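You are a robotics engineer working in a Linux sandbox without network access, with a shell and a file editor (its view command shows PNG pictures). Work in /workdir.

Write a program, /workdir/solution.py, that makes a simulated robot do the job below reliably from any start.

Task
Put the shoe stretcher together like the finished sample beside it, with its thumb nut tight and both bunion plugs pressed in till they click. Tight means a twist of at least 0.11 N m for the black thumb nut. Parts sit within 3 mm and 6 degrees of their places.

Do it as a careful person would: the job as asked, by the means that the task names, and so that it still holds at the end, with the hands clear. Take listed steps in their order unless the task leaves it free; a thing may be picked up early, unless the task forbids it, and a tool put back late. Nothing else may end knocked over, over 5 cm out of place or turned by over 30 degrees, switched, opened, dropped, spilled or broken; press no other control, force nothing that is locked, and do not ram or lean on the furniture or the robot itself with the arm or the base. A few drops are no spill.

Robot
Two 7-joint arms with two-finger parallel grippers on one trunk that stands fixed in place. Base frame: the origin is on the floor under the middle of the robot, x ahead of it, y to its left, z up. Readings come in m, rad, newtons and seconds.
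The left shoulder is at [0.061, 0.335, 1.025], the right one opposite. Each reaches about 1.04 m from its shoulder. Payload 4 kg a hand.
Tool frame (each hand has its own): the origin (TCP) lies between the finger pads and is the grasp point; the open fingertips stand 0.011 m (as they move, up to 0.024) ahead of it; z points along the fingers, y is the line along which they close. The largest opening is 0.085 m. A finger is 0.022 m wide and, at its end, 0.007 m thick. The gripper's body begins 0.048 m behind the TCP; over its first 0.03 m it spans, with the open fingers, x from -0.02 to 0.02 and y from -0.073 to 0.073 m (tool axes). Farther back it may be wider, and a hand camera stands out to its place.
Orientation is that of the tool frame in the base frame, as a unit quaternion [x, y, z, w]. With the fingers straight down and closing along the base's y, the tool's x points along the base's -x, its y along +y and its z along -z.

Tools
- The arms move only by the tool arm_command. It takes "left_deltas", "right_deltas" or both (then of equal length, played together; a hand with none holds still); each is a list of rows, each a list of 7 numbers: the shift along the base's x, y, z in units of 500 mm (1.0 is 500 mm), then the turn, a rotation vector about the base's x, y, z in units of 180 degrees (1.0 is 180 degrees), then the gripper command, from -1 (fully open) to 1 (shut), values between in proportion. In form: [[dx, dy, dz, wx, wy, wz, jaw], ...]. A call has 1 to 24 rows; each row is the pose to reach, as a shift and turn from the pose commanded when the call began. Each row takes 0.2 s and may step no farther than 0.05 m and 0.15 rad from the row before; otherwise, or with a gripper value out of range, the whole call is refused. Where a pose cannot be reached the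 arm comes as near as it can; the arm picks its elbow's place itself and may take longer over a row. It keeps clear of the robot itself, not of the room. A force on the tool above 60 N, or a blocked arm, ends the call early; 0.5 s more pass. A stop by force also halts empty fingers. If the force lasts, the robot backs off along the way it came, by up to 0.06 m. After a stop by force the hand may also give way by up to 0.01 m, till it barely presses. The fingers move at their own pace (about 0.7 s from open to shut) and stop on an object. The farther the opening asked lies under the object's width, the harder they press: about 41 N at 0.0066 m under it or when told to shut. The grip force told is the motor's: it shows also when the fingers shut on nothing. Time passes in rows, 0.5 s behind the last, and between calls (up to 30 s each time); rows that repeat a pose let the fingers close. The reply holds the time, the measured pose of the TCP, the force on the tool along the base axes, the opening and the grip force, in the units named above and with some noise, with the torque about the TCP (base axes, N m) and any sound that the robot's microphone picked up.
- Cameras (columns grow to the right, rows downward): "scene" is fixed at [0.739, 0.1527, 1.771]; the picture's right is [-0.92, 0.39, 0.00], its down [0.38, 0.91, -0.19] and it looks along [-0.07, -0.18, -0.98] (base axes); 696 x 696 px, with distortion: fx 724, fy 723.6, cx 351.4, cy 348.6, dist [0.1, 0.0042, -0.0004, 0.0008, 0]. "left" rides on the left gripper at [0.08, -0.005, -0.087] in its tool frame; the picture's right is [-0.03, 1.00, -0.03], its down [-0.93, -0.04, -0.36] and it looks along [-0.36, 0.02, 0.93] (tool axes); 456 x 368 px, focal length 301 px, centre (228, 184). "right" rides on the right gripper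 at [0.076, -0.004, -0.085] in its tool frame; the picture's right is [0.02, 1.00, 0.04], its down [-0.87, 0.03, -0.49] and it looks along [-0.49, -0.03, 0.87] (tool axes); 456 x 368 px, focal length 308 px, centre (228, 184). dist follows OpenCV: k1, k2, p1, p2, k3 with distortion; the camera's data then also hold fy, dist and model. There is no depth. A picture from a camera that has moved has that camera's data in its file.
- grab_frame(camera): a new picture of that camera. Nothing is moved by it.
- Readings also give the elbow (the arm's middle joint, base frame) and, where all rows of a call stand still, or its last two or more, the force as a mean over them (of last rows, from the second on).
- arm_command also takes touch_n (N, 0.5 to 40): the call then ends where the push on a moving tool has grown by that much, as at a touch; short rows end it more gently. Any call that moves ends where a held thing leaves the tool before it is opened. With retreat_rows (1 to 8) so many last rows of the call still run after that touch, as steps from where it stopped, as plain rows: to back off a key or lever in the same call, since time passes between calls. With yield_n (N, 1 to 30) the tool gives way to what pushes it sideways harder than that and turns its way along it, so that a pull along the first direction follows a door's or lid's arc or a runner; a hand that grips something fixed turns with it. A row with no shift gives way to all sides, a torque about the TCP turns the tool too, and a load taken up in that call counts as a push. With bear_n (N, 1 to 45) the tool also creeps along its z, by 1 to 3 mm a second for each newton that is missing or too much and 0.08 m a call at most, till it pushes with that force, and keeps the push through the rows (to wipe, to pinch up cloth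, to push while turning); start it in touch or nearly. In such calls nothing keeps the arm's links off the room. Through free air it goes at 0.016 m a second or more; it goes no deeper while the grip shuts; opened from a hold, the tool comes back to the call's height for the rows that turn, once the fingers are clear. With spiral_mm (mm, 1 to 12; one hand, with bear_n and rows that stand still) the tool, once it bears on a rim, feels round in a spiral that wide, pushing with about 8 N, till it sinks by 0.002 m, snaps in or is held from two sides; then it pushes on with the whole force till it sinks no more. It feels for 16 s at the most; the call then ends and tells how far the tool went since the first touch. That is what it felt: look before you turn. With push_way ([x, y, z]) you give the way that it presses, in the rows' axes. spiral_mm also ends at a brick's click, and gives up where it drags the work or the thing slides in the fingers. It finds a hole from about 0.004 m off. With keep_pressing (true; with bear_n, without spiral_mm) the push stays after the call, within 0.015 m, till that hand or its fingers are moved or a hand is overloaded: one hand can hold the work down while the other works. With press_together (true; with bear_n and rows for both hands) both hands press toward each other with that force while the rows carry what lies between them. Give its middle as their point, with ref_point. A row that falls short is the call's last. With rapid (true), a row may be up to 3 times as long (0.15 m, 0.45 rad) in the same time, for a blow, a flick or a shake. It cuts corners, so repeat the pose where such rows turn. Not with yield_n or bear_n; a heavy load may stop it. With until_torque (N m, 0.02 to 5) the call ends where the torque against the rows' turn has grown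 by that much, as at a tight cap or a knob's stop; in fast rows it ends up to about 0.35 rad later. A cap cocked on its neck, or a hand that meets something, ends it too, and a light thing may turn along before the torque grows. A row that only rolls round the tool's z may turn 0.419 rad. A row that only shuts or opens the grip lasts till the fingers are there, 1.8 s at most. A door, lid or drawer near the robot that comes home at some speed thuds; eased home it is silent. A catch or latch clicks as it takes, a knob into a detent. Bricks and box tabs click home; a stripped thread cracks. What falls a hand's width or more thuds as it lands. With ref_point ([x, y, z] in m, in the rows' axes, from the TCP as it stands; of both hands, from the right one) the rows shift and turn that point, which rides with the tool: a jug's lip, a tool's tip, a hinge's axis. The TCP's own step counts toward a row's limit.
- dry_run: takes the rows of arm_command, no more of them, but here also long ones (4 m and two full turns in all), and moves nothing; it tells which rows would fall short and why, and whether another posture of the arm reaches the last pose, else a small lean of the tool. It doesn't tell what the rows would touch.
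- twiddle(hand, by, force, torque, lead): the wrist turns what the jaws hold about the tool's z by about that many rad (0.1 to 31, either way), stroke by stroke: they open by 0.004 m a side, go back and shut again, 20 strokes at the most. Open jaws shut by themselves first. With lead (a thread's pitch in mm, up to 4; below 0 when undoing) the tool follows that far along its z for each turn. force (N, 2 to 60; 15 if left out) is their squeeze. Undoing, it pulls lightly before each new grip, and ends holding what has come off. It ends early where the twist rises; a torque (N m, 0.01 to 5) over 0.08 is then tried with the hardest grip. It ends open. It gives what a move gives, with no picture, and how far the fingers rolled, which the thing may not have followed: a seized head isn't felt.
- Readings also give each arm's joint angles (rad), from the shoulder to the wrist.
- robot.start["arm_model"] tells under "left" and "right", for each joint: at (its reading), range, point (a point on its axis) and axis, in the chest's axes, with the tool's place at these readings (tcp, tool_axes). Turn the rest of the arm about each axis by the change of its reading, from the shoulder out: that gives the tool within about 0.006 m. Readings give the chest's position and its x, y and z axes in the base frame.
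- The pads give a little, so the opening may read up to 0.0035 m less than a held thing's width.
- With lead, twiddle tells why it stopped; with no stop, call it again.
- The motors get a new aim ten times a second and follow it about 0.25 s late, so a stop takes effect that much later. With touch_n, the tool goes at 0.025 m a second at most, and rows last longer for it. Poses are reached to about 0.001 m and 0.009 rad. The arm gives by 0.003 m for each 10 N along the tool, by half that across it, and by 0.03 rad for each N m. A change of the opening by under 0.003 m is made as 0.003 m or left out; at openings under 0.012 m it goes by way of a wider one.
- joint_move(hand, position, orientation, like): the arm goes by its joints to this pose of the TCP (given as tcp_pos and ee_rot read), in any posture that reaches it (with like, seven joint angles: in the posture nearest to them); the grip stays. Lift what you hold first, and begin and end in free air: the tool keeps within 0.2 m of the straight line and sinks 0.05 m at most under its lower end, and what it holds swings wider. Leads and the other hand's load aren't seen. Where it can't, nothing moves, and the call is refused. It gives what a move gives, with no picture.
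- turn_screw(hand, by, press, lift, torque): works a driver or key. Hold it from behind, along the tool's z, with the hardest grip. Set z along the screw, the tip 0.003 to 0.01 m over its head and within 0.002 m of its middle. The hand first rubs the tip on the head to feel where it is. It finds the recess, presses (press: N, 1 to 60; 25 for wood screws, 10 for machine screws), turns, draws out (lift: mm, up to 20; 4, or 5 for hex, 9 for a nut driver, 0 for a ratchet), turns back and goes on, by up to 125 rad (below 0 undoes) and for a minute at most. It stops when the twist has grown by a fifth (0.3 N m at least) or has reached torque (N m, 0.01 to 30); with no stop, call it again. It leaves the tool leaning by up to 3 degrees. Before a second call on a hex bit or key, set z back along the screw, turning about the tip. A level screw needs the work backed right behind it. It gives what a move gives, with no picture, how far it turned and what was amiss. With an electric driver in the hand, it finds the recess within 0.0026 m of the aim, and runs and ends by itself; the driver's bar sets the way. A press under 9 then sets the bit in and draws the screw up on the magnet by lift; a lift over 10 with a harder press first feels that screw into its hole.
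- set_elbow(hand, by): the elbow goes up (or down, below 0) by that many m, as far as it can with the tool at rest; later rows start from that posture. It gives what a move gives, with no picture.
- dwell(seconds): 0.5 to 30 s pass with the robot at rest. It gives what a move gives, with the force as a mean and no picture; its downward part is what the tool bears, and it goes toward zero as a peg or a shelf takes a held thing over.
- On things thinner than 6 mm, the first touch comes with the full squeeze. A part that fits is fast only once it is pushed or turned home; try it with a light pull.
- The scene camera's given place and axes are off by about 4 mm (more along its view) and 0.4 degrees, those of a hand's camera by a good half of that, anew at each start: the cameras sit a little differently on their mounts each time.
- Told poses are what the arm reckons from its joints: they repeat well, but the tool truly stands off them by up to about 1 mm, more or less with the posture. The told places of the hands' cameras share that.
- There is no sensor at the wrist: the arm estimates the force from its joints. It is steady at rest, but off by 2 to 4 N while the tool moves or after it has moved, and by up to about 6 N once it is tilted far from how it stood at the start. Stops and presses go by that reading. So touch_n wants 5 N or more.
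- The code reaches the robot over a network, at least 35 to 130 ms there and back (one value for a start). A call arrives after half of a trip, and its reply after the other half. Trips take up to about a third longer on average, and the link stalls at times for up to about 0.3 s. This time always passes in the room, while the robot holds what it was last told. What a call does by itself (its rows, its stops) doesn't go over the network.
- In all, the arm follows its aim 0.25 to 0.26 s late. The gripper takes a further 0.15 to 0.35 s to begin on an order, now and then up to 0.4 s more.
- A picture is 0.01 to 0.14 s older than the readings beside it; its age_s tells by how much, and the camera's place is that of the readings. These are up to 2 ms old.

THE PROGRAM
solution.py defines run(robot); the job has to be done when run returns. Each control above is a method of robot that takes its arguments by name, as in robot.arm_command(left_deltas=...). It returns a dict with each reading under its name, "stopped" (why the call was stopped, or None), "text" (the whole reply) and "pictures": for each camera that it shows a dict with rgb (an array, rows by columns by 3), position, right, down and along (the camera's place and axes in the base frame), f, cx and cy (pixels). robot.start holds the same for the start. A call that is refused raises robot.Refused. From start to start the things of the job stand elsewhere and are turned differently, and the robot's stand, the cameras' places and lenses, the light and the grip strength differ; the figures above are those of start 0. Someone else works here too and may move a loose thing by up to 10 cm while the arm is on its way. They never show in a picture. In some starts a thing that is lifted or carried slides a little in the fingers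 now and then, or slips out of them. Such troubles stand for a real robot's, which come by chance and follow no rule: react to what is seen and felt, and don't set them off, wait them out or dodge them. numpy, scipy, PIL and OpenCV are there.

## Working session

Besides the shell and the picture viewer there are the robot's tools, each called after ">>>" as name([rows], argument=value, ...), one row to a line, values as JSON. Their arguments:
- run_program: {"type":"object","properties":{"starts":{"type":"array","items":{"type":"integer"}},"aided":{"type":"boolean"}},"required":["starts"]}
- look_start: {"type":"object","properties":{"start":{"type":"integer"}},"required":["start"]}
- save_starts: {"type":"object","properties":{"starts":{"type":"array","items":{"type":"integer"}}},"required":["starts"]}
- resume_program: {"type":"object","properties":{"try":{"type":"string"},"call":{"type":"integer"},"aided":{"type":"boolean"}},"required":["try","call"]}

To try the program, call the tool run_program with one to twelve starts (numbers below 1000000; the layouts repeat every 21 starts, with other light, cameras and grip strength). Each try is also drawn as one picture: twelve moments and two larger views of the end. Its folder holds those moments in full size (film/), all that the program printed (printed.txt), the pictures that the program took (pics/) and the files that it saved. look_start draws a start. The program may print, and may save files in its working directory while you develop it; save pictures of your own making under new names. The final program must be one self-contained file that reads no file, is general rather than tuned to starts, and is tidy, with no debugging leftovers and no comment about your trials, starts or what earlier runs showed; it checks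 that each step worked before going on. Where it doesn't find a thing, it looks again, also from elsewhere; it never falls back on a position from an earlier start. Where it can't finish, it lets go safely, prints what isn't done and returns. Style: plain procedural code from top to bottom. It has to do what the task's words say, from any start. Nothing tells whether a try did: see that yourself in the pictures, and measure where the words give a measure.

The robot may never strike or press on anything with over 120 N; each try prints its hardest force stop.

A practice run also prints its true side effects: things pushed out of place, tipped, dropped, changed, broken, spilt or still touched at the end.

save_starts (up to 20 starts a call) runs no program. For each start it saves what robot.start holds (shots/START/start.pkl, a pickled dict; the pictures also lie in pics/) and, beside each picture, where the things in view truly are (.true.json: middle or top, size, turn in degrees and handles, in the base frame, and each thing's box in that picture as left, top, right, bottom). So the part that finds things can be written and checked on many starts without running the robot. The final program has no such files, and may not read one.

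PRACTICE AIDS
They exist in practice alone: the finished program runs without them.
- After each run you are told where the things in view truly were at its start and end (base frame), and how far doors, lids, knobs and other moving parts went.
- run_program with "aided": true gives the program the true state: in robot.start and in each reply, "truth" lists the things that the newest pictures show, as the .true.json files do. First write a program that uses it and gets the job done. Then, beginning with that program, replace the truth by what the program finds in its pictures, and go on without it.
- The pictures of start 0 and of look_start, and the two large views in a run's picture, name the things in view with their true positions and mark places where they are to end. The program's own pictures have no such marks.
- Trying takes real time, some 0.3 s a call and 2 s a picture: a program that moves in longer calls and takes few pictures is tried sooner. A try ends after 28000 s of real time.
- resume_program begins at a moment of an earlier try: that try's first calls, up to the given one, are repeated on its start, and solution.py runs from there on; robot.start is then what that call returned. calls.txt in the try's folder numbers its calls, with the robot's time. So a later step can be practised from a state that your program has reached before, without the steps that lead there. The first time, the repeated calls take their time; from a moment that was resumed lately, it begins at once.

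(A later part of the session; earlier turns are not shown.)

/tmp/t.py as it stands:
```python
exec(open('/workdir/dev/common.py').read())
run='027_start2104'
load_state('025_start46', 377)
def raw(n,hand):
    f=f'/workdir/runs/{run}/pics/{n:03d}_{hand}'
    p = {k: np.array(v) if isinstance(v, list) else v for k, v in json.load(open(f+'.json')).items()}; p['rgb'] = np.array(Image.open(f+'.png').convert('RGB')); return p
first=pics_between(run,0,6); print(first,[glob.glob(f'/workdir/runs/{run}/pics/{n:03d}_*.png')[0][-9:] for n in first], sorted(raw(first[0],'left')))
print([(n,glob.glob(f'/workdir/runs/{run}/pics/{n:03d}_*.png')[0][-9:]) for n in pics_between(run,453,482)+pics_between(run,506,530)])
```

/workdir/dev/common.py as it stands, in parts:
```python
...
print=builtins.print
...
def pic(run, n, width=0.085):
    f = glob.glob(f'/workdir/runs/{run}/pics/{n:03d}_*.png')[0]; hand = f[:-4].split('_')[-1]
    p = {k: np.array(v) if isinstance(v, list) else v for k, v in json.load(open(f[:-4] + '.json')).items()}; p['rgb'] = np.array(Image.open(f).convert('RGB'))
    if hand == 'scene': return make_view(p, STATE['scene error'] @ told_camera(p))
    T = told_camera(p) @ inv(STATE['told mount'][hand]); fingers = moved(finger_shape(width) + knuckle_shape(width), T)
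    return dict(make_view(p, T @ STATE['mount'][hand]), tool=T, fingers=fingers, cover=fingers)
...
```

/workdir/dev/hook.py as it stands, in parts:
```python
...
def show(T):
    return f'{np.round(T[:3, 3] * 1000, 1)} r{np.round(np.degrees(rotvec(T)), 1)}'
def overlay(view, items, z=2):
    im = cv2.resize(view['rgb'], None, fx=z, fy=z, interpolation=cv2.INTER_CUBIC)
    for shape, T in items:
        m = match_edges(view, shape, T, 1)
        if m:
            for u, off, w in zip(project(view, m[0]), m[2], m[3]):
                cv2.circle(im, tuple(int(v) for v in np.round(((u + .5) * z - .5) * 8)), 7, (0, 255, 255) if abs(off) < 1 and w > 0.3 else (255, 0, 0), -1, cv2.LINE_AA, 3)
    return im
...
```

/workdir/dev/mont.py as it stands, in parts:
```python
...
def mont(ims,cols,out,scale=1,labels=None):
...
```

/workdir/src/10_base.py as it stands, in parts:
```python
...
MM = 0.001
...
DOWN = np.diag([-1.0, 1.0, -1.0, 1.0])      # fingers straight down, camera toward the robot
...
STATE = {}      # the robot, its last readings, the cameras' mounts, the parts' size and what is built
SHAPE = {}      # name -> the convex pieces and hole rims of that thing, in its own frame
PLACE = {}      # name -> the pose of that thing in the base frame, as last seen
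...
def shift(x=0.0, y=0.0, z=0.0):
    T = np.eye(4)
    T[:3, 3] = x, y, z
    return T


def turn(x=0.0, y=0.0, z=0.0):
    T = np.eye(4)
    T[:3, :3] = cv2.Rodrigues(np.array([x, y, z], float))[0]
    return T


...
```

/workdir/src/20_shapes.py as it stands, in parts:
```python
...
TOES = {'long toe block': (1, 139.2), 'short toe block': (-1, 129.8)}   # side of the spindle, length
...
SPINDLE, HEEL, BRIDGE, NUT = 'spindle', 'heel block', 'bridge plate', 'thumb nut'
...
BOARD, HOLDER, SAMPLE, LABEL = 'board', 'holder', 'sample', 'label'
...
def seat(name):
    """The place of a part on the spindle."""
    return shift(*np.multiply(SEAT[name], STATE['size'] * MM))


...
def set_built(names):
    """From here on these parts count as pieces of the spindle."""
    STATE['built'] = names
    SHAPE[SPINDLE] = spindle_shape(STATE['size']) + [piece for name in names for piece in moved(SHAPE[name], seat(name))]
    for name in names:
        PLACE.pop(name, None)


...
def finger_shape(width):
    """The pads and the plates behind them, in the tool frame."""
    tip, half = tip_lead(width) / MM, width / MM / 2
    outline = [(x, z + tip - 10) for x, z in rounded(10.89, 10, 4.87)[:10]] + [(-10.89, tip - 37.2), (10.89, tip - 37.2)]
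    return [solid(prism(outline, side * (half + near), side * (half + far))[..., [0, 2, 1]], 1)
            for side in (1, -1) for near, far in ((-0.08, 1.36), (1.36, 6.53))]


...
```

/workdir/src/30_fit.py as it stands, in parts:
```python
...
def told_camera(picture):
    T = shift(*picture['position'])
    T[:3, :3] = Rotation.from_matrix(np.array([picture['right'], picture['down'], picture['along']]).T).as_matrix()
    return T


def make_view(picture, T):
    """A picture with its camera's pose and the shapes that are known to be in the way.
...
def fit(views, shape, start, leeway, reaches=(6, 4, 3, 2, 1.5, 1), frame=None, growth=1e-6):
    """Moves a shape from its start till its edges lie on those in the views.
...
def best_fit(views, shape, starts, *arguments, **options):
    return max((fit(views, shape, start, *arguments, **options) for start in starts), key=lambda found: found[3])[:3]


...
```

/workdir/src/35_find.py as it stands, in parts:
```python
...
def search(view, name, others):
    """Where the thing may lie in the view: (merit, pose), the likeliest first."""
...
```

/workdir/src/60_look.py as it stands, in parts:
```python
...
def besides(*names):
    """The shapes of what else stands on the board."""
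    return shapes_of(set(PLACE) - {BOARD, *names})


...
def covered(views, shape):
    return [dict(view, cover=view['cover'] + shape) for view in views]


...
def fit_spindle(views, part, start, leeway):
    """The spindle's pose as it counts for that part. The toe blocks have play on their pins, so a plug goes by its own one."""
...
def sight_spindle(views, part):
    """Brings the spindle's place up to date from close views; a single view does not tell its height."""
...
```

```bash
cd /workdir && cat >> /tmp/t.py <<'EOF'
# the tool pose is not logged: take the parked pose for the first picture
p=raw(7,'right'); told=inv(shift(0.38,-0.45,0.98)@DOWN)@told_camera(p)
views, fingers = [make_view(p, told)], finger_shape(0.0853)
starts = [shift(*point) for point in itertools.product(np.arange(-6, 7, 3) * MM, repeat=3)]
error, share, _ = best_fit(views, fingers, starts, [3 * MM] * 3 + [0.003] * 3, (6, 4, 2, 1, 1), told)
print(share, show(error)); STATE['mount']['right']=inv(error)@told; STATE['told mount']['right']=told
ims=[]
for ns in ((512,514,517),(521,523,525),(567,569,571)):
    set_built([*TOES,HEEL,BRIDGE]); PLACE.pop(NUT,None)
    for k in list(PLACE):
        if k not in (BOARD,): PLACE.pop(k)
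    PLACE[SPINDLE]=shift(.721,-.1555,.724)@turn(z=np.radians(-76))
    views=[pic(run,n,0.0853) for n in ns]
    sight_spindle(views,NUT); sight_spindle(views,NUT)
    for view in views:
        seen = fit_spindle(covered([view], besides(SPINDLE)), NUT, PLACE[SPINDLE], [0.5 * MM] * 3 + [0] * 3)[0]
        view['T'] = PLACE[SPINDLE] @ inv(seen) @ view['T']
    home=PLACE[SPINDLE]@seat(NUT); best=None
    for z in np.linspace(0,12.5,4):
        r=fit(covered(views,besides(NUT)),SHAPE[NUT],shift(z=z*MM)@home,[3*MM]*3+[.1]*3)
        print(ns[0],round(z,1),show(inv(home)@r[0]),round(r[1],2),round(r[3]))
        if best is None or r[3]>best[3]: best=r
    ims+=[overlay(v,[(SHAPE[NUT],best[0]),(SHAPE[SPINDLE],PLACE[SPINDLE])],1) for v in views]
mont(ims[:6],3,'/workdir/v/a.png')
EOF
python /tmp/t.py | tail -13
```

```text
[4, 7, 8] ['_left.png', 'right.png', 'scene.png'] ['age_s', 'along', 'cx', 'cy', 'down', 'f', 'position', 'rgb', 'right']
[(512, 'right.png'), (514, 'right.png'), (517, 'right.png'), (519, 'scene.png'), (521, 'right.png'), (523, 'right.png'), (525, 'right.png'), (567, 'right.png'), (569, 'right.png'), (571, 'right.png'), (575, 'scene.png')]
0.8572467164961557 [-0.2  1.3 -1.3] r[-0.1 -0.   0. ]Traceback (most recent call last):
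  File "/tmp/t.py", line 22, in <module>
    sight_spindle(views,NUT); sight_spindle(views,NUT)
    ~~~~~~~~~~~~~^^^^^^^^^^^
  File "<string>", line 1379, in sight_spindle
Trouble: the spindle has been moved
```

```bash
cd /workdir && python - <<'EOF'
s=open('/tmp/t.py').read()
s=s.replace("    sight_spindle(views,NUT); sight_spindle(views,NUT)\n","""    P,sh,_=best_fit(views,SHAPE[SPINDLE],[shift(x*MM,y*MM,z*MM)@PLACE[SPINDLE]@turn(z=a) for x in (-6,0,6) for y in (-6,0,6) for z in (1,) for a in (-.06,0,.06)],[4*MM]*3+[0,0,.05],(10,8,5,3,2,1.5,1,1)); print(show(P),sh); PLACE[SPINDLE]=P
    sight_spindle(views,NUT)
""")
open('/tmp/t.py','w').write(s)
EOF
python /tmp/t.py | tail -15
```

```text
[4, 7, 8] ['_left.png', 'right.png', 'scene.png'] ['age_s', 'along', 'cx', 'cy', 'down', 'f', 'position', 'rgb', 'right']
[(512, 'right.png'), (514, 'right.png'), (517, 'right.png'), (519, 'scene.png'), (521, 'right.png'), (523, 'right.png'), (525, 'right.png'), (567, 'right.png'), (569, 'right.png'), (571, 'right.png'), (575, 'scene.png')]
0.8572467164961557 [-0.2  1.3 -1.3] r[-0.1 -0.   0. ]
[ 711.8 -146.6  726. ] r[  0.    0.  -74.8] 0.19535579233857686Traceback (most recent call last):
  File "/tmp/t.py", line 23, in <module>
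    sight_spindle(views,NUT)
    ~~~~~~~~~~~~~^^^^^^^^^^^
  File "<string>", line 1379, in sight_spindle
Trouble: the spindle has been moved
```

```bash
cd /workdir && python - <<'EOF'
s=open('/tmp/t.py').read()
s=s.replace("    PLACE[SPINDLE]=shift(.721,-.1555,.724)@turn(z=np.radians(-76))\n","""    STATE['scene error']=np.eye(4); PLACE[SPINDLE]=[T for m,T in search(pic(run,519),SPINDLE,[]) if T[1,3]<0.05][0]; print(show(PLACE[SPINDLE]))
""").replace("for x in (-6,0,6) for y in (-6,0,6)","for x in (-12,-6,0,6,12) for y in (-12,-6,0,6,12)").replace("(-.06,0,.06)","(0,)")
open('/tmp/t.py','w').write(s)
EOF
python /tmp/t.py | tail -18
```

```text
[ 696.  -149.1  725.5] r[ -0.    0.  -81.1]
[ 699.1 -143.4  726.2] r[ -0.   -0.  -81.1] 0.5967898947828786
512 0.0 [-0.3 -0.2  0.9] r[ 0.2 -1.2  1.2] 0.62 122
512 4.2 [-0.2 -0.2  1. ] r[ 0.  -1.5  1.2] 0.6 116
512 8.3 [ 0.7 -0.1  5.2] r[ 0.5 -4.2  1.1] 0.37 49
512 12.5 [-0.5 -0.1 13.4] r[-1.  2.  1.] 0.28 30
[ 696.  -149.1  725.5] r[ -0.    0.  -81.1]
[ 698.3 -143.2  727.1] r[  0.   0. -81.] 0.48151708668937576
521 0.0 [ 0.5 -0.2 -0.4] r[-1.8 -1.9  1.6] 0.68 129
521 4.2 [ 0.5 -0.2 -0.4] r[-1.6 -1.9 -0.5] 0.65 120
521 8.3 [0.1 0.  8. ] r[-5.7 -0.5 -0.3] 0.23 21
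521 12.5 [-0.   0.5 12.6] r[-1.2 -0.2 -0.3] 0.26 26
[ 696.  -149.1  725.5] r[ -0.    0.  -81.1]
[ 698.1 -142.9  726.6] r[ -0.   -0.  -81.5] 0.5492712991479821
567 0.0 [ 0.4 -0.1 -0.1] r[-0.5 -1.6 -0.4] 0.7 135
567 4.2 [ 0.4 -0.1 -0.1] r[-0.6 -1.6 -0.2] 0.69 131
567 8.3 [0.5 0.1 8.9] r[ 2.  -1.8 -0.4] 0.27 28
567 12.5 [-0.3 -0.3 13.1] r[-2.   1.9 -1.5] 0.33 42
```

View /workdir/v/a.png

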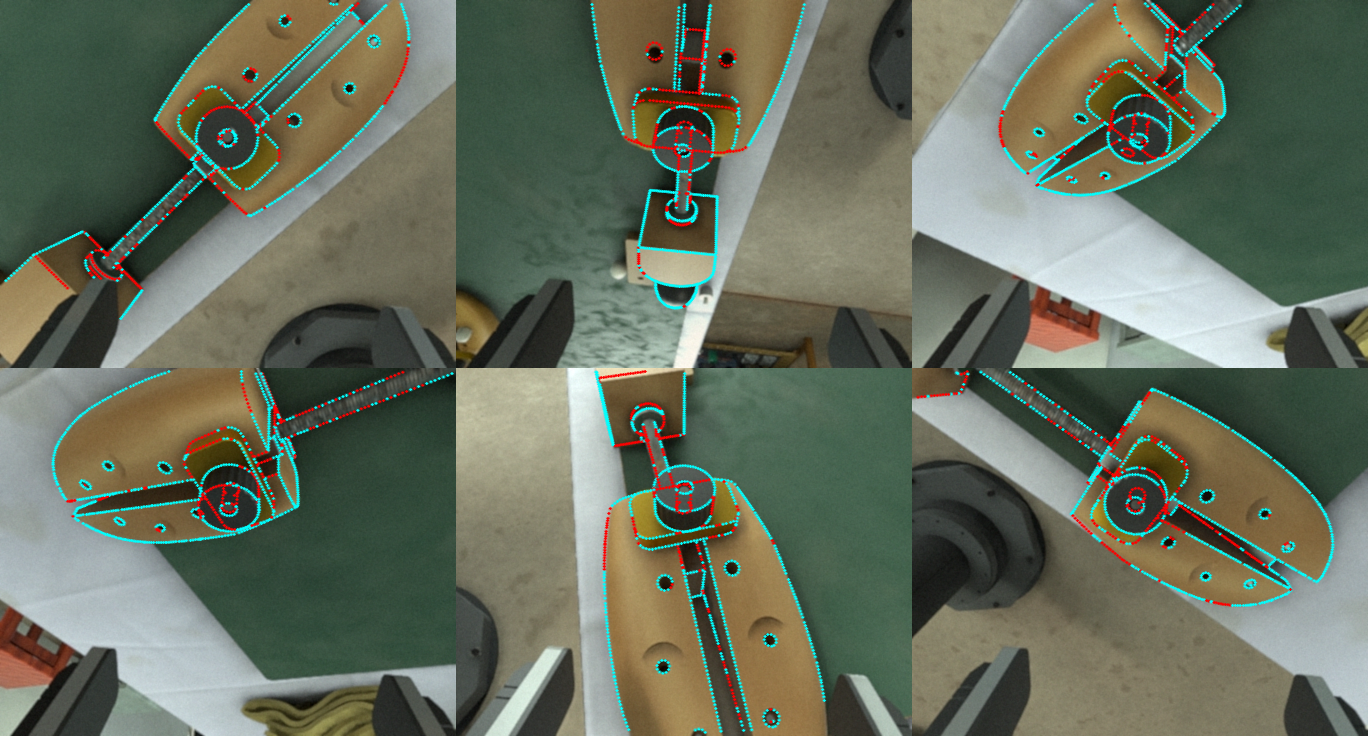

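>>> run_program(starts=[21003,42005,63006,84008,105009,126010,147011,168015,189016,210004,420018,840007])

```text
start 21003: the program ran to its end; ended at 1386 s after 681 calls; force stops 0; side effects: none; picture: runs/028_start21003/film.png
truly, at the start (base frame, m): stretcher spindle middle [0.738, 0.176, 0.763], turned -87.0 degrees; long toe block middle [0.701, -0.09, 0.751], turned 116.0 degrees; short toe block middle [0.848, -0.096, 0.751], turned -19.0 degrees; brass bridge plate middle [0.635, 0.291, 0.734], turned -170.0 degrees; heel block middle [0.58, 0.166, 0.755], turned 82.0 degrees; black thumb nut middle [0.596, 0.321, 0.737], turned -65.0 degrees; white bunion plug middle [0.671, 0.153, 0.738], turned 115.0 degrees; white bunion plug middle [0.601, 0.093, 0.738], turned -119.0 degrees; stretcher work board middle [0.747, 0.194, 0.729], turned -84.0 degrees
truly, at the end (base frame, m): stretcher spindle middle [0.675, -0.044, 0.763], turned -98.0 degrees; long toe block middle [0.684, -0.161, 0.754], turned -98.0 degrees; short toe block middle [0.635, -0.149, 0.754], turned -99.0 degrees; brass bridge plate middle [0.667, -0.107, 0.779], turned -98.0 degrees; heel block middle [0.684, 0.019, 0.755], turned -98.0 degrees; black thumb nut middle [0.666, -0.106, 0.791], turned 24.0 degrees; white bunion plug middle [0.68, -0.167, 0.765], turned 149.0 degrees; white bunion plug middle [0.635, -0.161, 0.765], turned -155.0 degrees
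truly, parts that move: white left trainer tongue turns from 0 (shut) to 150 (open) degrees: 100.2 at the start, 100.2 to 100.2 on the way, 100.2 at the end
long toe block: the long toe block has been moved
thumb nut: the thumb nut has slid in the fingers
clearing the left hand: the thumb nut has slipped out of the left hand
The thumb nut stands a twist of 0.38 N m.
The first plug has clicked home.
The second plug has clicked home.
The shoe stretcher is put together.

start 42005: the program ran to its end; ended at 1145 s after 555 calls; force stops 0; side effects: none; picture: runs/028_start42005/film.png
truly, at the start (base frame, m): stretcher spindle middle [0.723, -0.017, 0.753], turned -95.0 degrees; long toe block middle [0.767, -0.287, 0.741], turned 76.0 degrees; short toe block middle [0.657, -0.277, 0.741], turned -75.0 degrees; brass bridge plate middle [0.606, 0.139, 0.726], turned -7.0 degrees; heel block middle [0.69, 0.201, 0.746], turned 144.0 degrees; black thumb nut middle [0.54, -0.023, 0.723], turned -165.0 degrees; white bunion plug middle [0.601, -0.04, 0.734], turned 51.0 degrees; white bunion plug middle [0.565, -0.179, 0.729], turned 171.0 degrees
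truly, at the end (base frame, m): stretcher spindle middle [0.723, -0.021, 0.753], turned -96.0 degrees; long toe block middle [0.735, -0.135, 0.745], turned -96.0 degrees; short toe block middle [0.688, -0.126, 0.745], turned -96.0 degrees; brass bridge plate middle [0.716, -0.083, 0.769], turned -96.0 degrees; heel block middle [0.729, 0.04, 0.746], turned -95.0 degrees; black thumb nut middle [0.717, -0.083, 0.78], turned 107.0 degrees; white bunion plug middle [0.732, -0.142, 0.755], turned -57.0 degrees; white bunion plug middle [0.689, -0.137, 0.756], turned -149.0 degrees
truly, parts that move: white left trainer tongue turns from 0 (shut) to 150 (open) degrees: 142.9 at the start, 142.9 to 142.9 on the way, 142.9 at the end
long toe block: the long toe block has been moved
The thumb nut stands a twist of 0.32 N m.
The first plug has clicked home.
The second plug has clicked home.
The shoe stretcher is put together.

start 63006: the program ran to its end; ended at 1241 s after 597 calls; force stops 0; side effects: none; picture: runs/028_start63006/film.png
truly, at the start (base frame, m): stretcher spindle middle [0.75, -0.1, 0.754], turned -73.0 degrees; long toe block middle [0.788, -0.344, 0.742], turned 75.0 degrees; short toe block middle [0.696, -0.31, 0.742], turned -96.0 degrees; brass bridge plate middle [0.625, 0.088, 0.727], turned -170.0 degrees; heel block middle [0.548, 0.046, 0.736], turned 164.0 degrees; black thumb nut middle [0.621, 0.025, 0.729], turned -2.0 degrees; white bunion plug middle [0.588, -0.058, 0.73], turned 44.0 degrees; white bunion plug middle [0.604, -0.113, 0.73], turned 19.0 degrees; stretcher work board middle [0.74, -0.052, 0.722], turned -90.0 degrees; finished sample stretcher middle [0.858, 0.134, 0.755], turned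 -90.0 degrees
truly, at the end (base frame, m): stretcher spindle middle [0.7, -0.054, 0.754], turned -91.0 degrees; long toe block middle [0.722, -0.164, 0.746], turned -91.0 degrees; short toe block middle [0.674, -0.158, 0.746], turned -91.0 degrees; brass bridge plate middle [0.699, -0.114, 0.769], turned 90.0 degrees; heel block middle [0.7, 0.007, 0.747], turned -91.0 degrees; black thumb nut middle [0.699, -0.114, 0.78], turned -99.0 degrees; white bunion plug middle [0.719, -0.17, 0.756], turned -51.0 degrees; white bunion plug middle [0.676, -0.17, 0.756], turned -59.0 degrees
truly, parts that move: white left trainer tongue turns from 0 (shut) to 150 (open) degrees: 143.5 at the start, 143.5 to 143.5 on the way, 143.5 at the end
The thumb nut stands a twist of 0.34 N m.
The first plug has clicked home.
The second plug has clicked home.
The shoe stretcher is put together.

start 84008: the program ran to its end; ended at 1270 s after 623 calls; force stops 0; side effects: none; picture: runs/028_start84008/film.png
truly, at the start (base frame, m): stretcher spindle middle [0.686, 0.087, 0.768], turned -69.0 degrees; long toe block middle [0.637, -0.16, 0.756], turned 33.0 degrees; short toe block middle [0.755, -0.165, 0.756], turned -166.0 degrees; brass bridge plate middle [0.551, 0.247, 0.74], turned -21.0 degrees; heel block middle [0.68, 0.433, 0.761], turned -138.0 degrees; black thumb nut middle [0.532, 0.172, 0.743], turned -61.0 degrees; white bunion plug middle [0.548, 0.029, 0.744], turned -36.0 degrees; white bunion plug middle [0.534, -0.036, 0.744], turned 12.0 degrees; stretcher work board middle [0.686, 0.127, 0.735], turned -88.0 degrees; finished sample stretcher middle [0.801, 0.326, 0.769], turned -88.0 degrees
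truly, at the end (base frame, m): stretcher spindle middle [0.638, -0.027, 0.768], turned -98.0 degrees; long toe block middle [0.647, -0.143, 0.76], turned -97.0 degrees; short toe block middle [0.599, -0.132, 0.76], turned -98.0 degrees; brass bridge plate middle [0.63, -0.09, 0.785], turned 83.0 degrees; heel block middle [0.646, 0.035, 0.761], turned -97.0 degrees; black thumb nut middle [0.629, -0.089, 0.796], turned 62.0 degrees; white bunion plug middle [0.599, -0.144, 0.771], turned -117.0 degrees; white bunion plug middle [0.644, -0.15, 0.771], turned -152.0 degrees
truly, parts that move: white left trainer tongue turns from 0 (shut) to 150 (open) degrees: 133.8 at the start, 133.8 to 133.8 on the way, 133.8 at the end
The thumb nut stands a twist of 0.34 N m.
The first plug has clicked home.
The second plug has clicked home.
The shoe stretcher is put together.

start 105009: the program ran to its end; ended at 1183 s after 561 calls; force stops 0; side effects: none; picture: runs/028_start105009/film.png
truly, at the start (base frame, m): stretcher spindle middle [0.731, -0.046, 0.761], turned -97.0 degrees; long toe block middle [0.752, -0.35, 0.748], turned 42.0 degrees; short toe block middle [0.624, -0.3, 0.748], turned -69.0 degrees; brass bridge plate middle [0.62, 0.111, 0.732], turned 12.0 degrees; heel block middle [0.688, 0.219, 0.753], turned -180.0 degrees; black thumb nut middle [0.635, -0.073, 0.734], turned -48.0 degrees; white bunion plug middle [0.532, -0.074, 0.724], turned 78.0 degrees; white bunion plug middle [0.546, -0.183, 0.735], turned 41.0 degrees; stretcher work board middle [0.721, -0.043, 0.727], turned -93.0 degrees; finished sample stretcher middle [0.856, 0.148, 0.762], turned -93.0 degrees
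truly, at the end (base frame, m): stretcher spindle middle [0.734, -0.048, 0.761], turned -96.0 degrees; long toe block middle [0.747, -0.165, 0.752], turned -96.0 degrees; short toe block middle [0.697, -0.156, 0.752], turned -96.0 degrees; brass bridge plate middle [0.727, -0.111, 0.777], turned -95.0 degrees; heel block middle [0.74, 0.016, 0.753], turned -96.0 degrees; black thumb nut middle [0.727, -0.111, 0.788], turned 10.0 degrees; white bunion plug middle [0.699, -0.168, 0.763], turned -106.0 degrees; white bunion plug middle [0.744, -0.172, 0.763], turned -167.0 degrees
truly, parts that move: white left trainer tongue turns from 0 (shut) to 150 (open) degrees: 110.9 at the start, 110.9 to 110.9 on the way, 110.9 at the end
short toe block: the short toe block has been moved
The thumb nut stands a twist of 0.28 N m.
The first plug has clicked home.
The second plug has clicked home.
The shoe stretcher is put together.

start 126010: the program ran to its end; ended at 1390 s after 664 calls; force stops 0; side effects: none; picture: runs/028_start126010/film.png
truly, at the start (base frame, m): stretcher spindle middle [0.699, 0.021, 0.754], turned -85.0 degrees; long toe block middle [0.654, -0.255, 0.742], turned -165.0 degrees; short toe block middle [0.777, -0.234, 0.742], turned -63.0 degrees; brass bridge plate middle [0.563, 0.169, 0.727], turned 177.0 degrees; heel block middle [0.525, 0.111, 0.747], turned 122.0 degrees; black thumb nut middle [0.542, -0.032, 0.729], turned 46.0 degrees; white bunion plug middle [0.609, -0.02, 0.73], turned 35.0 degrees; white bunion plug middle [0.508, -0.071, 0.719], turned 17.0 degrees; stretcher work board middle [0.687, 0.022, 0.722], turned -86.0 degrees; finished sample stretcher middle [0.795, 0.221, 0.756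], turned -86.0 degrees
truly, at the end (base frame, m): stretcher spindle middle [0.676, -0.056, 0.754], turned -92.0 degrees; long toe block middle [0.696, -0.169, 0.746], turned -92.0 degrees; short toe block middle [0.648, -0.163, 0.746], turned -92.0 degrees; brass bridge plate middle [0.674, -0.117, 0.77], turned -92.0 degrees; heel block middle [0.678, 0.004, 0.747], turned -92.0 degrees; black thumb nut middle [0.674, -0.118, 0.781], turned -170.0 degrees; white bunion plug middle [0.693, -0.176, 0.757], turned -36.0 degrees; white bunion plug middle [0.65, -0.174, 0.757], turned 143.0 degrees
truly, parts that move: white left trainer tongue turns from 0 (shut) to 150 (open) degrees: 130.7 at the start, 130.7 to 130.7 on the way, 130.7 at the end
bridge plate: the fingers missed the bridge plate and shut to 10.7 mm
The thumb nut stands a twist of 0.39 N m.
The first plug has clicked home.
The second plug has clicked home.
The shoe stretcher is put together.

start 147011: the program ran to its end; ended at 1433 s after 691 calls; force stops 0; side effects: none; picture: runs/028_start147011/film.png
truly, at the start (base frame, m): stretcher spindle middle [0.713, -0.03, 0.769], turned -78.0 degrees; long toe block middle [0.742, -0.344, 0.757], turned -155.0 degrees; short toe block middle [0.608, -0.314, 0.757], turned 105.0 degrees; brass bridge plate middle [0.604, 0.127, 0.74], turned -161.0 degrees; heel block middle [0.719, 0.192, 0.762], turned 166.0 degrees; black thumb nut middle [0.541, -0.008, 0.743], turned 149.0 degrees; white bunion plug middle [0.617, -0.065, 0.744], turned 135.0 degrees; white bunion plug middle [0.533, -0.216, 0.744], turned -28.0 degrees; stretcher work board middle [0.71, -0.036, 0.735], turned -94.0 degrees; finished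 sample stretcher middle [0.849, 0.154, 0.77], turned -94.0 degrees
truly, at the end (base frame, m): stretcher spindle middle [0.675, -0.09, 0.769], turned -88.0 degrees; long toe block middle [0.704, -0.206, 0.761], turned -88.0 degrees; short toe block middle [0.653, -0.203, 0.761], turned -88.0 degrees; brass bridge plate middle [0.677, -0.155, 0.786], turned 91.0 degrees; heel block middle [0.673, -0.025, 0.762], turned -89.0 degrees; black thumb nut middle [0.677, -0.154, 0.797], turned -74.0 degrees; white bunion plug middle [0.61, -0.068, 0.744], turned -159.0 degrees; white bunion plug middle [0.539, -0.213, 0.744], turned 27.0 degrees
truly, parts that move: white left trainer tongue turns from 0 (shut) to 150 (open) degrees: 132.3 at the start, 132.3 to 132.3 on the way, 132.3 at the end
bridge plate: the bridge plate has slipped out of the right hand
The thumb nut stands a twist of 0.30 N m.
first plug: something is in the way at the first plug
first plug: something is in the way at the first plug
first plug: something is in the way at the first plug
first plug: something is in the way at the first plug
first plug: something is in the way at the first plug
first plug: something is in the way at the first plug
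first plug: something is in the way at the first plug
first plug: something is in the way at the first plug
first plug: something is in the way at the first plug
first plug: something is in the way at the first plug
first plug: something is in the way at the first plug
first plug: something is in the way at the first plug
Not done: first plug, second plug

start 168015: the program ran to its end; ended at 1130 s after 556 calls; force stops 0; side effects: none; picture: runs/028_start168015/film.png
truly, at the start (base frame, m): stretcher spindle middle [0.672, 0.044, 0.772], turned -96.0 degrees; long toe block middle [0.684, -0.265, 0.761], turned 148.0 degrees; short toe block middle [0.569, -0.243, 0.761], turned 45.0 degrees; brass bridge plate middle [0.586, 0.136, 0.745], turned -36.0 degrees; heel block middle [0.672, 0.295, 0.765], turned 164.0 degrees; black thumb nut middle [0.516, 0.027, 0.748], turned 94.0 degrees; white bunion plug middle [0.522, -0.132, 0.749], turned 72.0 degrees; white bunion plug middle [0.635, -0.162, 0.749], turned -73.0 degrees; stretcher work board middle [0.67, 0.014, 0.74], turned -94.0 degrees; finished sample stretcher middle [0.801, 0.195, 0.774], turned -94.0 degrees
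truly, at the end (base frame, m): stretcher spindle middle [0.671, 0.047, 0.772], turned -97.0 degrees; long toe block middle [0.68, -0.066, 0.765], turned -97.0 degrees; short toe block middle [0.634, -0.055, 0.765], turned -97.0 degrees; brass bridge plate middle [0.663, -0.013, 0.788], turned -97.0 degrees; heel block middle [0.678, 0.107, 0.765], turned -97.0 degrees; black thumb nut middle [0.663, -0.013, 0.799], turned -117.0 degrees; white bunion plug middle [0.677, -0.072, 0.775], turned -153.0 degrees; white bunion plug middle [0.634, -0.066, 0.775], turned -138.0 degrees
truly, parts that move: white left trainer tongue turns from 0 (shut) to 150 (open) degrees: 130.6 at the start, 130.6 to 130.6 on the way, 130.6 at the end
The thumb nut stands a twist of 0.33 N m.
The first plug has clicked home.
The second plug has clicked home.
The shoe stretcher is put together.

start 189016: the program ran to its end; ended at 1290 s after 668 calls; force stops 0; side effects: none; picture: runs/028_start189016/film.png
truly, at the start (base frame, m): stretcher spindle middle [0.689, 0.086, 0.762], turned -75.0 degrees; long toe block middle [0.651, -0.169, 0.751], turned -13.0 degrees; short toe block middle [0.772, -0.161, 0.751], turned 71.0 degrees; brass bridge plate middle [0.558, 0.209, 0.735], turned -155.0 degrees; heel block middle [0.619, 0.294, 0.755], turned 11.0 degrees; black thumb nut middle [0.515, 0.165, 0.738], turned -144.0 degrees; white bunion plug middle [0.499, 0.064, 0.727], turned 30.0 degrees; white bunion plug middle [0.611, -0.033, 0.739], turned -145.0 degrees; stretcher work board middle [0.673, 0.113, 0.73], turned -84.0 degrees; finished sample stretcher middle [0.771, 0.311, 0.763], turned -84.0 degrees
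truly, at the end (base frame, m): stretcher spindle middle [0.662, -0.057, 0.762], turned -94.0 degrees; long toe block middle [0.678, -0.168, 0.754], turned -94.0 degrees; short toe block middle [0.631, -0.16, 0.754], turned -94.0 degrees; brass bridge plate middle [0.658, -0.117, 0.778], turned 87.0 degrees; heel block middle [0.666, 0.002, 0.755], turned -94.0 degrees; black thumb nut middle [0.658, -0.117, 0.789], turned -92.0 degrees; white bunion plug middle [0.633, -0.171, 0.765], turned -114.0 degrees; white bunion plug middle [0.675, -0.174, 0.765], turned -162.0 degrees
truly, parts that move: white left trainer tongue turns from 0 (shut) to 150 (open) degrees: 143.5 at the start, 143.5 to 143.5 on the way, 143.5 at the end
short toe block: the short toe block has slipped out of the left hand
The thumb nut stands a twist of 0.26 N m.
The first plug has clicked home.
The second plug has clicked home.
The shoe stretcher is put together.

start 210004: the program ran to its end; ended at 1400 s after 722 calls; force stops 0; side effects: none; picture: runs/028_start210004/film.png
truly, at the start (base frame, m): stretcher spindle middle [0.678, -0.086, 0.757], turned -87.0 degrees; long toe block middle [0.768, -0.145, 0.745], turned -86.0 degrees; short toe block middle [0.886, -0.145, 0.745], turned 52.0 degrees; brass bridge plate middle [0.66, 0.272, 0.729], turned -26.0 degrees; heel block middle [0.685, 0.35, 0.75], turned 117.0 degrees; black thumb nut middle [0.614, 0.236, 0.72], turned 45.0 degrees; white bunion plug middle [0.627, 0.115, 0.724], turned 175.0 degrees; white bunion plug middle [0.728, 0.075, 0.733], turned -44.0 degrees; stretcher work board middle [0.81, 0.152, 0.724], turned -83.0 degrees
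truly, at the end (base frame, m): stretcher spindle middle [0.692, -0.084, 0.757], turned -82.0 degrees; long toe block middle [0.731, -0.193, 0.749], turned -82.0 degrees; short toe block middle [0.682, -0.195, 0.749], turned -82.0 degrees; brass bridge plate middle [0.7, -0.146, 0.774], turned -81.0 degrees; heel block middle [0.683, -0.023, 0.75], turned -82.0 degrees; black thumb nut middle [0.7, -0.146, 0.785], turned 114.0 degrees; white bunion plug middle [0.73, -0.2, 0.76], turned -62.0 degrees; white bunion plug middle [0.686, -0.206, 0.76], turned 74.0 degrees
truly, parts that move: white left trainer tongue turns from 0 (shut) to 150 (open) degrees: 133.1 at the start, 133.1 to 133.1 on the way, 133.1 at the end
long toe block: the long toe block has been moved
The thumb nut stands a twist of 0.24 N m.
The first plug has clicked home.
The second plug has clicked home.
The shoe stretcher is put together.

start 420018: the program ran to its end; ended at 1183 s after 556 calls; force stops 0; side effects: none; picture: runs/028_start420018/film.png
truly, at the start (base frame, m): stretcher spindle middle [0.684, -0.015, 0.765], turned -99.0 degrees; long toe block middle [0.618, -0.277, 0.753], turned 62.0 degrees; short toe block middle [0.746, -0.253, 0.753], turned -24.0 degrees; brass bridge plate middle [0.548, 0.14, 0.737], turned -179.0 degrees; heel block middle [0.59, 0.282, 0.758], turned -131.0 degrees; black thumb nut middle [0.508, 0.007, 0.739], turned -124.0 degrees; white bunion plug middle [0.615, -0.111, 0.74], turned -131.0 degrees; white bunion plug middle [0.521, -0.191, 0.74], turned 56.0 degrees; stretcher work board middle [0.675, 0.012, 0.732], turned -86.0 degrees
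truly, at the end (base frame, m): stretcher spindle middle [0.684, -0.014, 0.765], turned -99.0 degrees; long toe block middle [0.692, -0.131, 0.757], turned -99.0 degrees; short toe block middle [0.643, -0.119, 0.757], turned -99.0 degrees; brass bridge plate middle [0.674, -0.076, 0.782], turned 81.0 degrees; heel block middle [0.693, 0.048, 0.758], turned -99.0 degrees; black thumb nut middle [0.675, -0.076, 0.793], turned 99.0 degrees; white bunion plug middle [0.644, -0.131, 0.767], turned -26.0 degrees; white bunion plug middle [0.688, -0.137, 0.768], turned -48.0 degrees
truly, parts that move: white left trainer tongue turns from 0 (shut) to 150 (open) degrees: 139.3 at the start, 139.3 to 139.3 on the way, 139.3 at the end
The thumb nut stands a twist of 0.38 N m.
The first plug has clicked home.
The second plug has clicked home.
The shoe stretcher is put together.

start 840007: the program ran to its end; ended at 1082 s after 563 calls; force stops 0; side effects: none; picture: runs/028_start840007/film.png
truly, at the start (base frame, m): stretcher spindle middle [0.697, -0.071, 0.754], turned -100.0 degrees; long toe block middle [0.596, -0.347, 0.742], turned 91.0 degrees; short toe block middle [0.707, -0.338, 0.742], turned -107.0 degrees; brass bridge plate middle [0.587, 0.072, 0.727], turned 173.0 degrees; heel block middle [0.595, 0.165, 0.747], turned 100.0 degrees; black thumb nut middle [0.536, 0.042, 0.729], turned -32.0 degrees; white bunion plug middle [0.571, -0.075, 0.73], turned -60.0 degrees; white bunion plug middle [0.496, -0.199, 0.719], turned 106.0 degrees; stretcher work board middle [0.686, -0.066, 0.722], turned -95.0 degrees
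truly, at the end (base frame, m): stretcher spindle middle [0.695, -0.075, 0.754], turned -100.0 degrees; long toe block middle [0.698, -0.188, 0.746], turned -100.0 degrees; short toe block middle [0.652, -0.175, 0.746], turned -100.0 degrees; brass bridge plate middle [0.684, -0.136, 0.77], turned 80.0 degrees; heel block middle [0.706, -0.015, 0.747], turned -100.0 degrees; black thumb nut middle [0.684, -0.135, 0.781], turned 58.0 degrees; white bunion plug middle [0.695, -0.194, 0.757], turned -153.0 degrees; white bunion plug middle [0.652, -0.187, 0.757], turned -113.0 degrees
truly, parts that move: white left trainer tongue turns from 0 (shut) to 150 (open) degrees: 146.7 at the start, 146.7 to 146.7 on the way, 146.7 at the end
heel block: the heel block has slipped out of the left hand
The thumb nut stands a twist of 0.34 N m.
The first plug has clicked home.
The second plug has clicked home.
The shoe stretcher is put together.
```

```bash
cd /workdir; ls runs/028_start147011; ls runs/028_start147011/pics | tail -50; cat runs/028_start147011/printed.txt | head -40; wc -l runs/028_start147011/calls.txt
```

```text
calls.txt
film
film.png
pics
printed.txt
solution.py
645_right.json
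645_right.png
648_right.json
648_right.png
650_right.json
650_right.png
652_right.json
652_right.png
662_scene.json
662_scene.png
666_right.json
666_right.png
668_right.json
668_right.png
670_right.json
670_right.png
673_right.json
673_right.png
675_right.json
675_right.png
677_right.json
677_right.png
687_scene.json
687_scene.png
691_right.json
691_right.png
693_right.json
693_right.png
695_right.json
695_right.png
698_right.json
698_right.png
700_right.json
700_right.png
702_right.json
702_right.png
710_scene.json
710_scene.png
714_right.json
714_right.png
716_right.json
716_right.png
718_right.json
718_right.png
721_right.json
721_right.png
723_right.json
723_right.png
725_right.json
725_right.png
bridge plate: the bridge plate has slipped out of the right hand
The thumb nut stands a twist of 0.30 N m.
first plug: something is in the way at the first plug
first plug: something is in the way at the first plug
first plug: something is in the way at the first plug
first plug: something is in the way at the first plug
first plug: something is in the way at the first plug
first plug: something is in the way at the first plug
first plug: something is in the way at the first plug
first plug: something is in the way at the first plug
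first plug: something is in the way at the first plug
first plug: something is in the way at the first plug
first plug: something is in the way at the first plug
first plug: something is in the way at the first plug
Not done: first plug, second plug
691 runs/028_start147011/calls.txt
```

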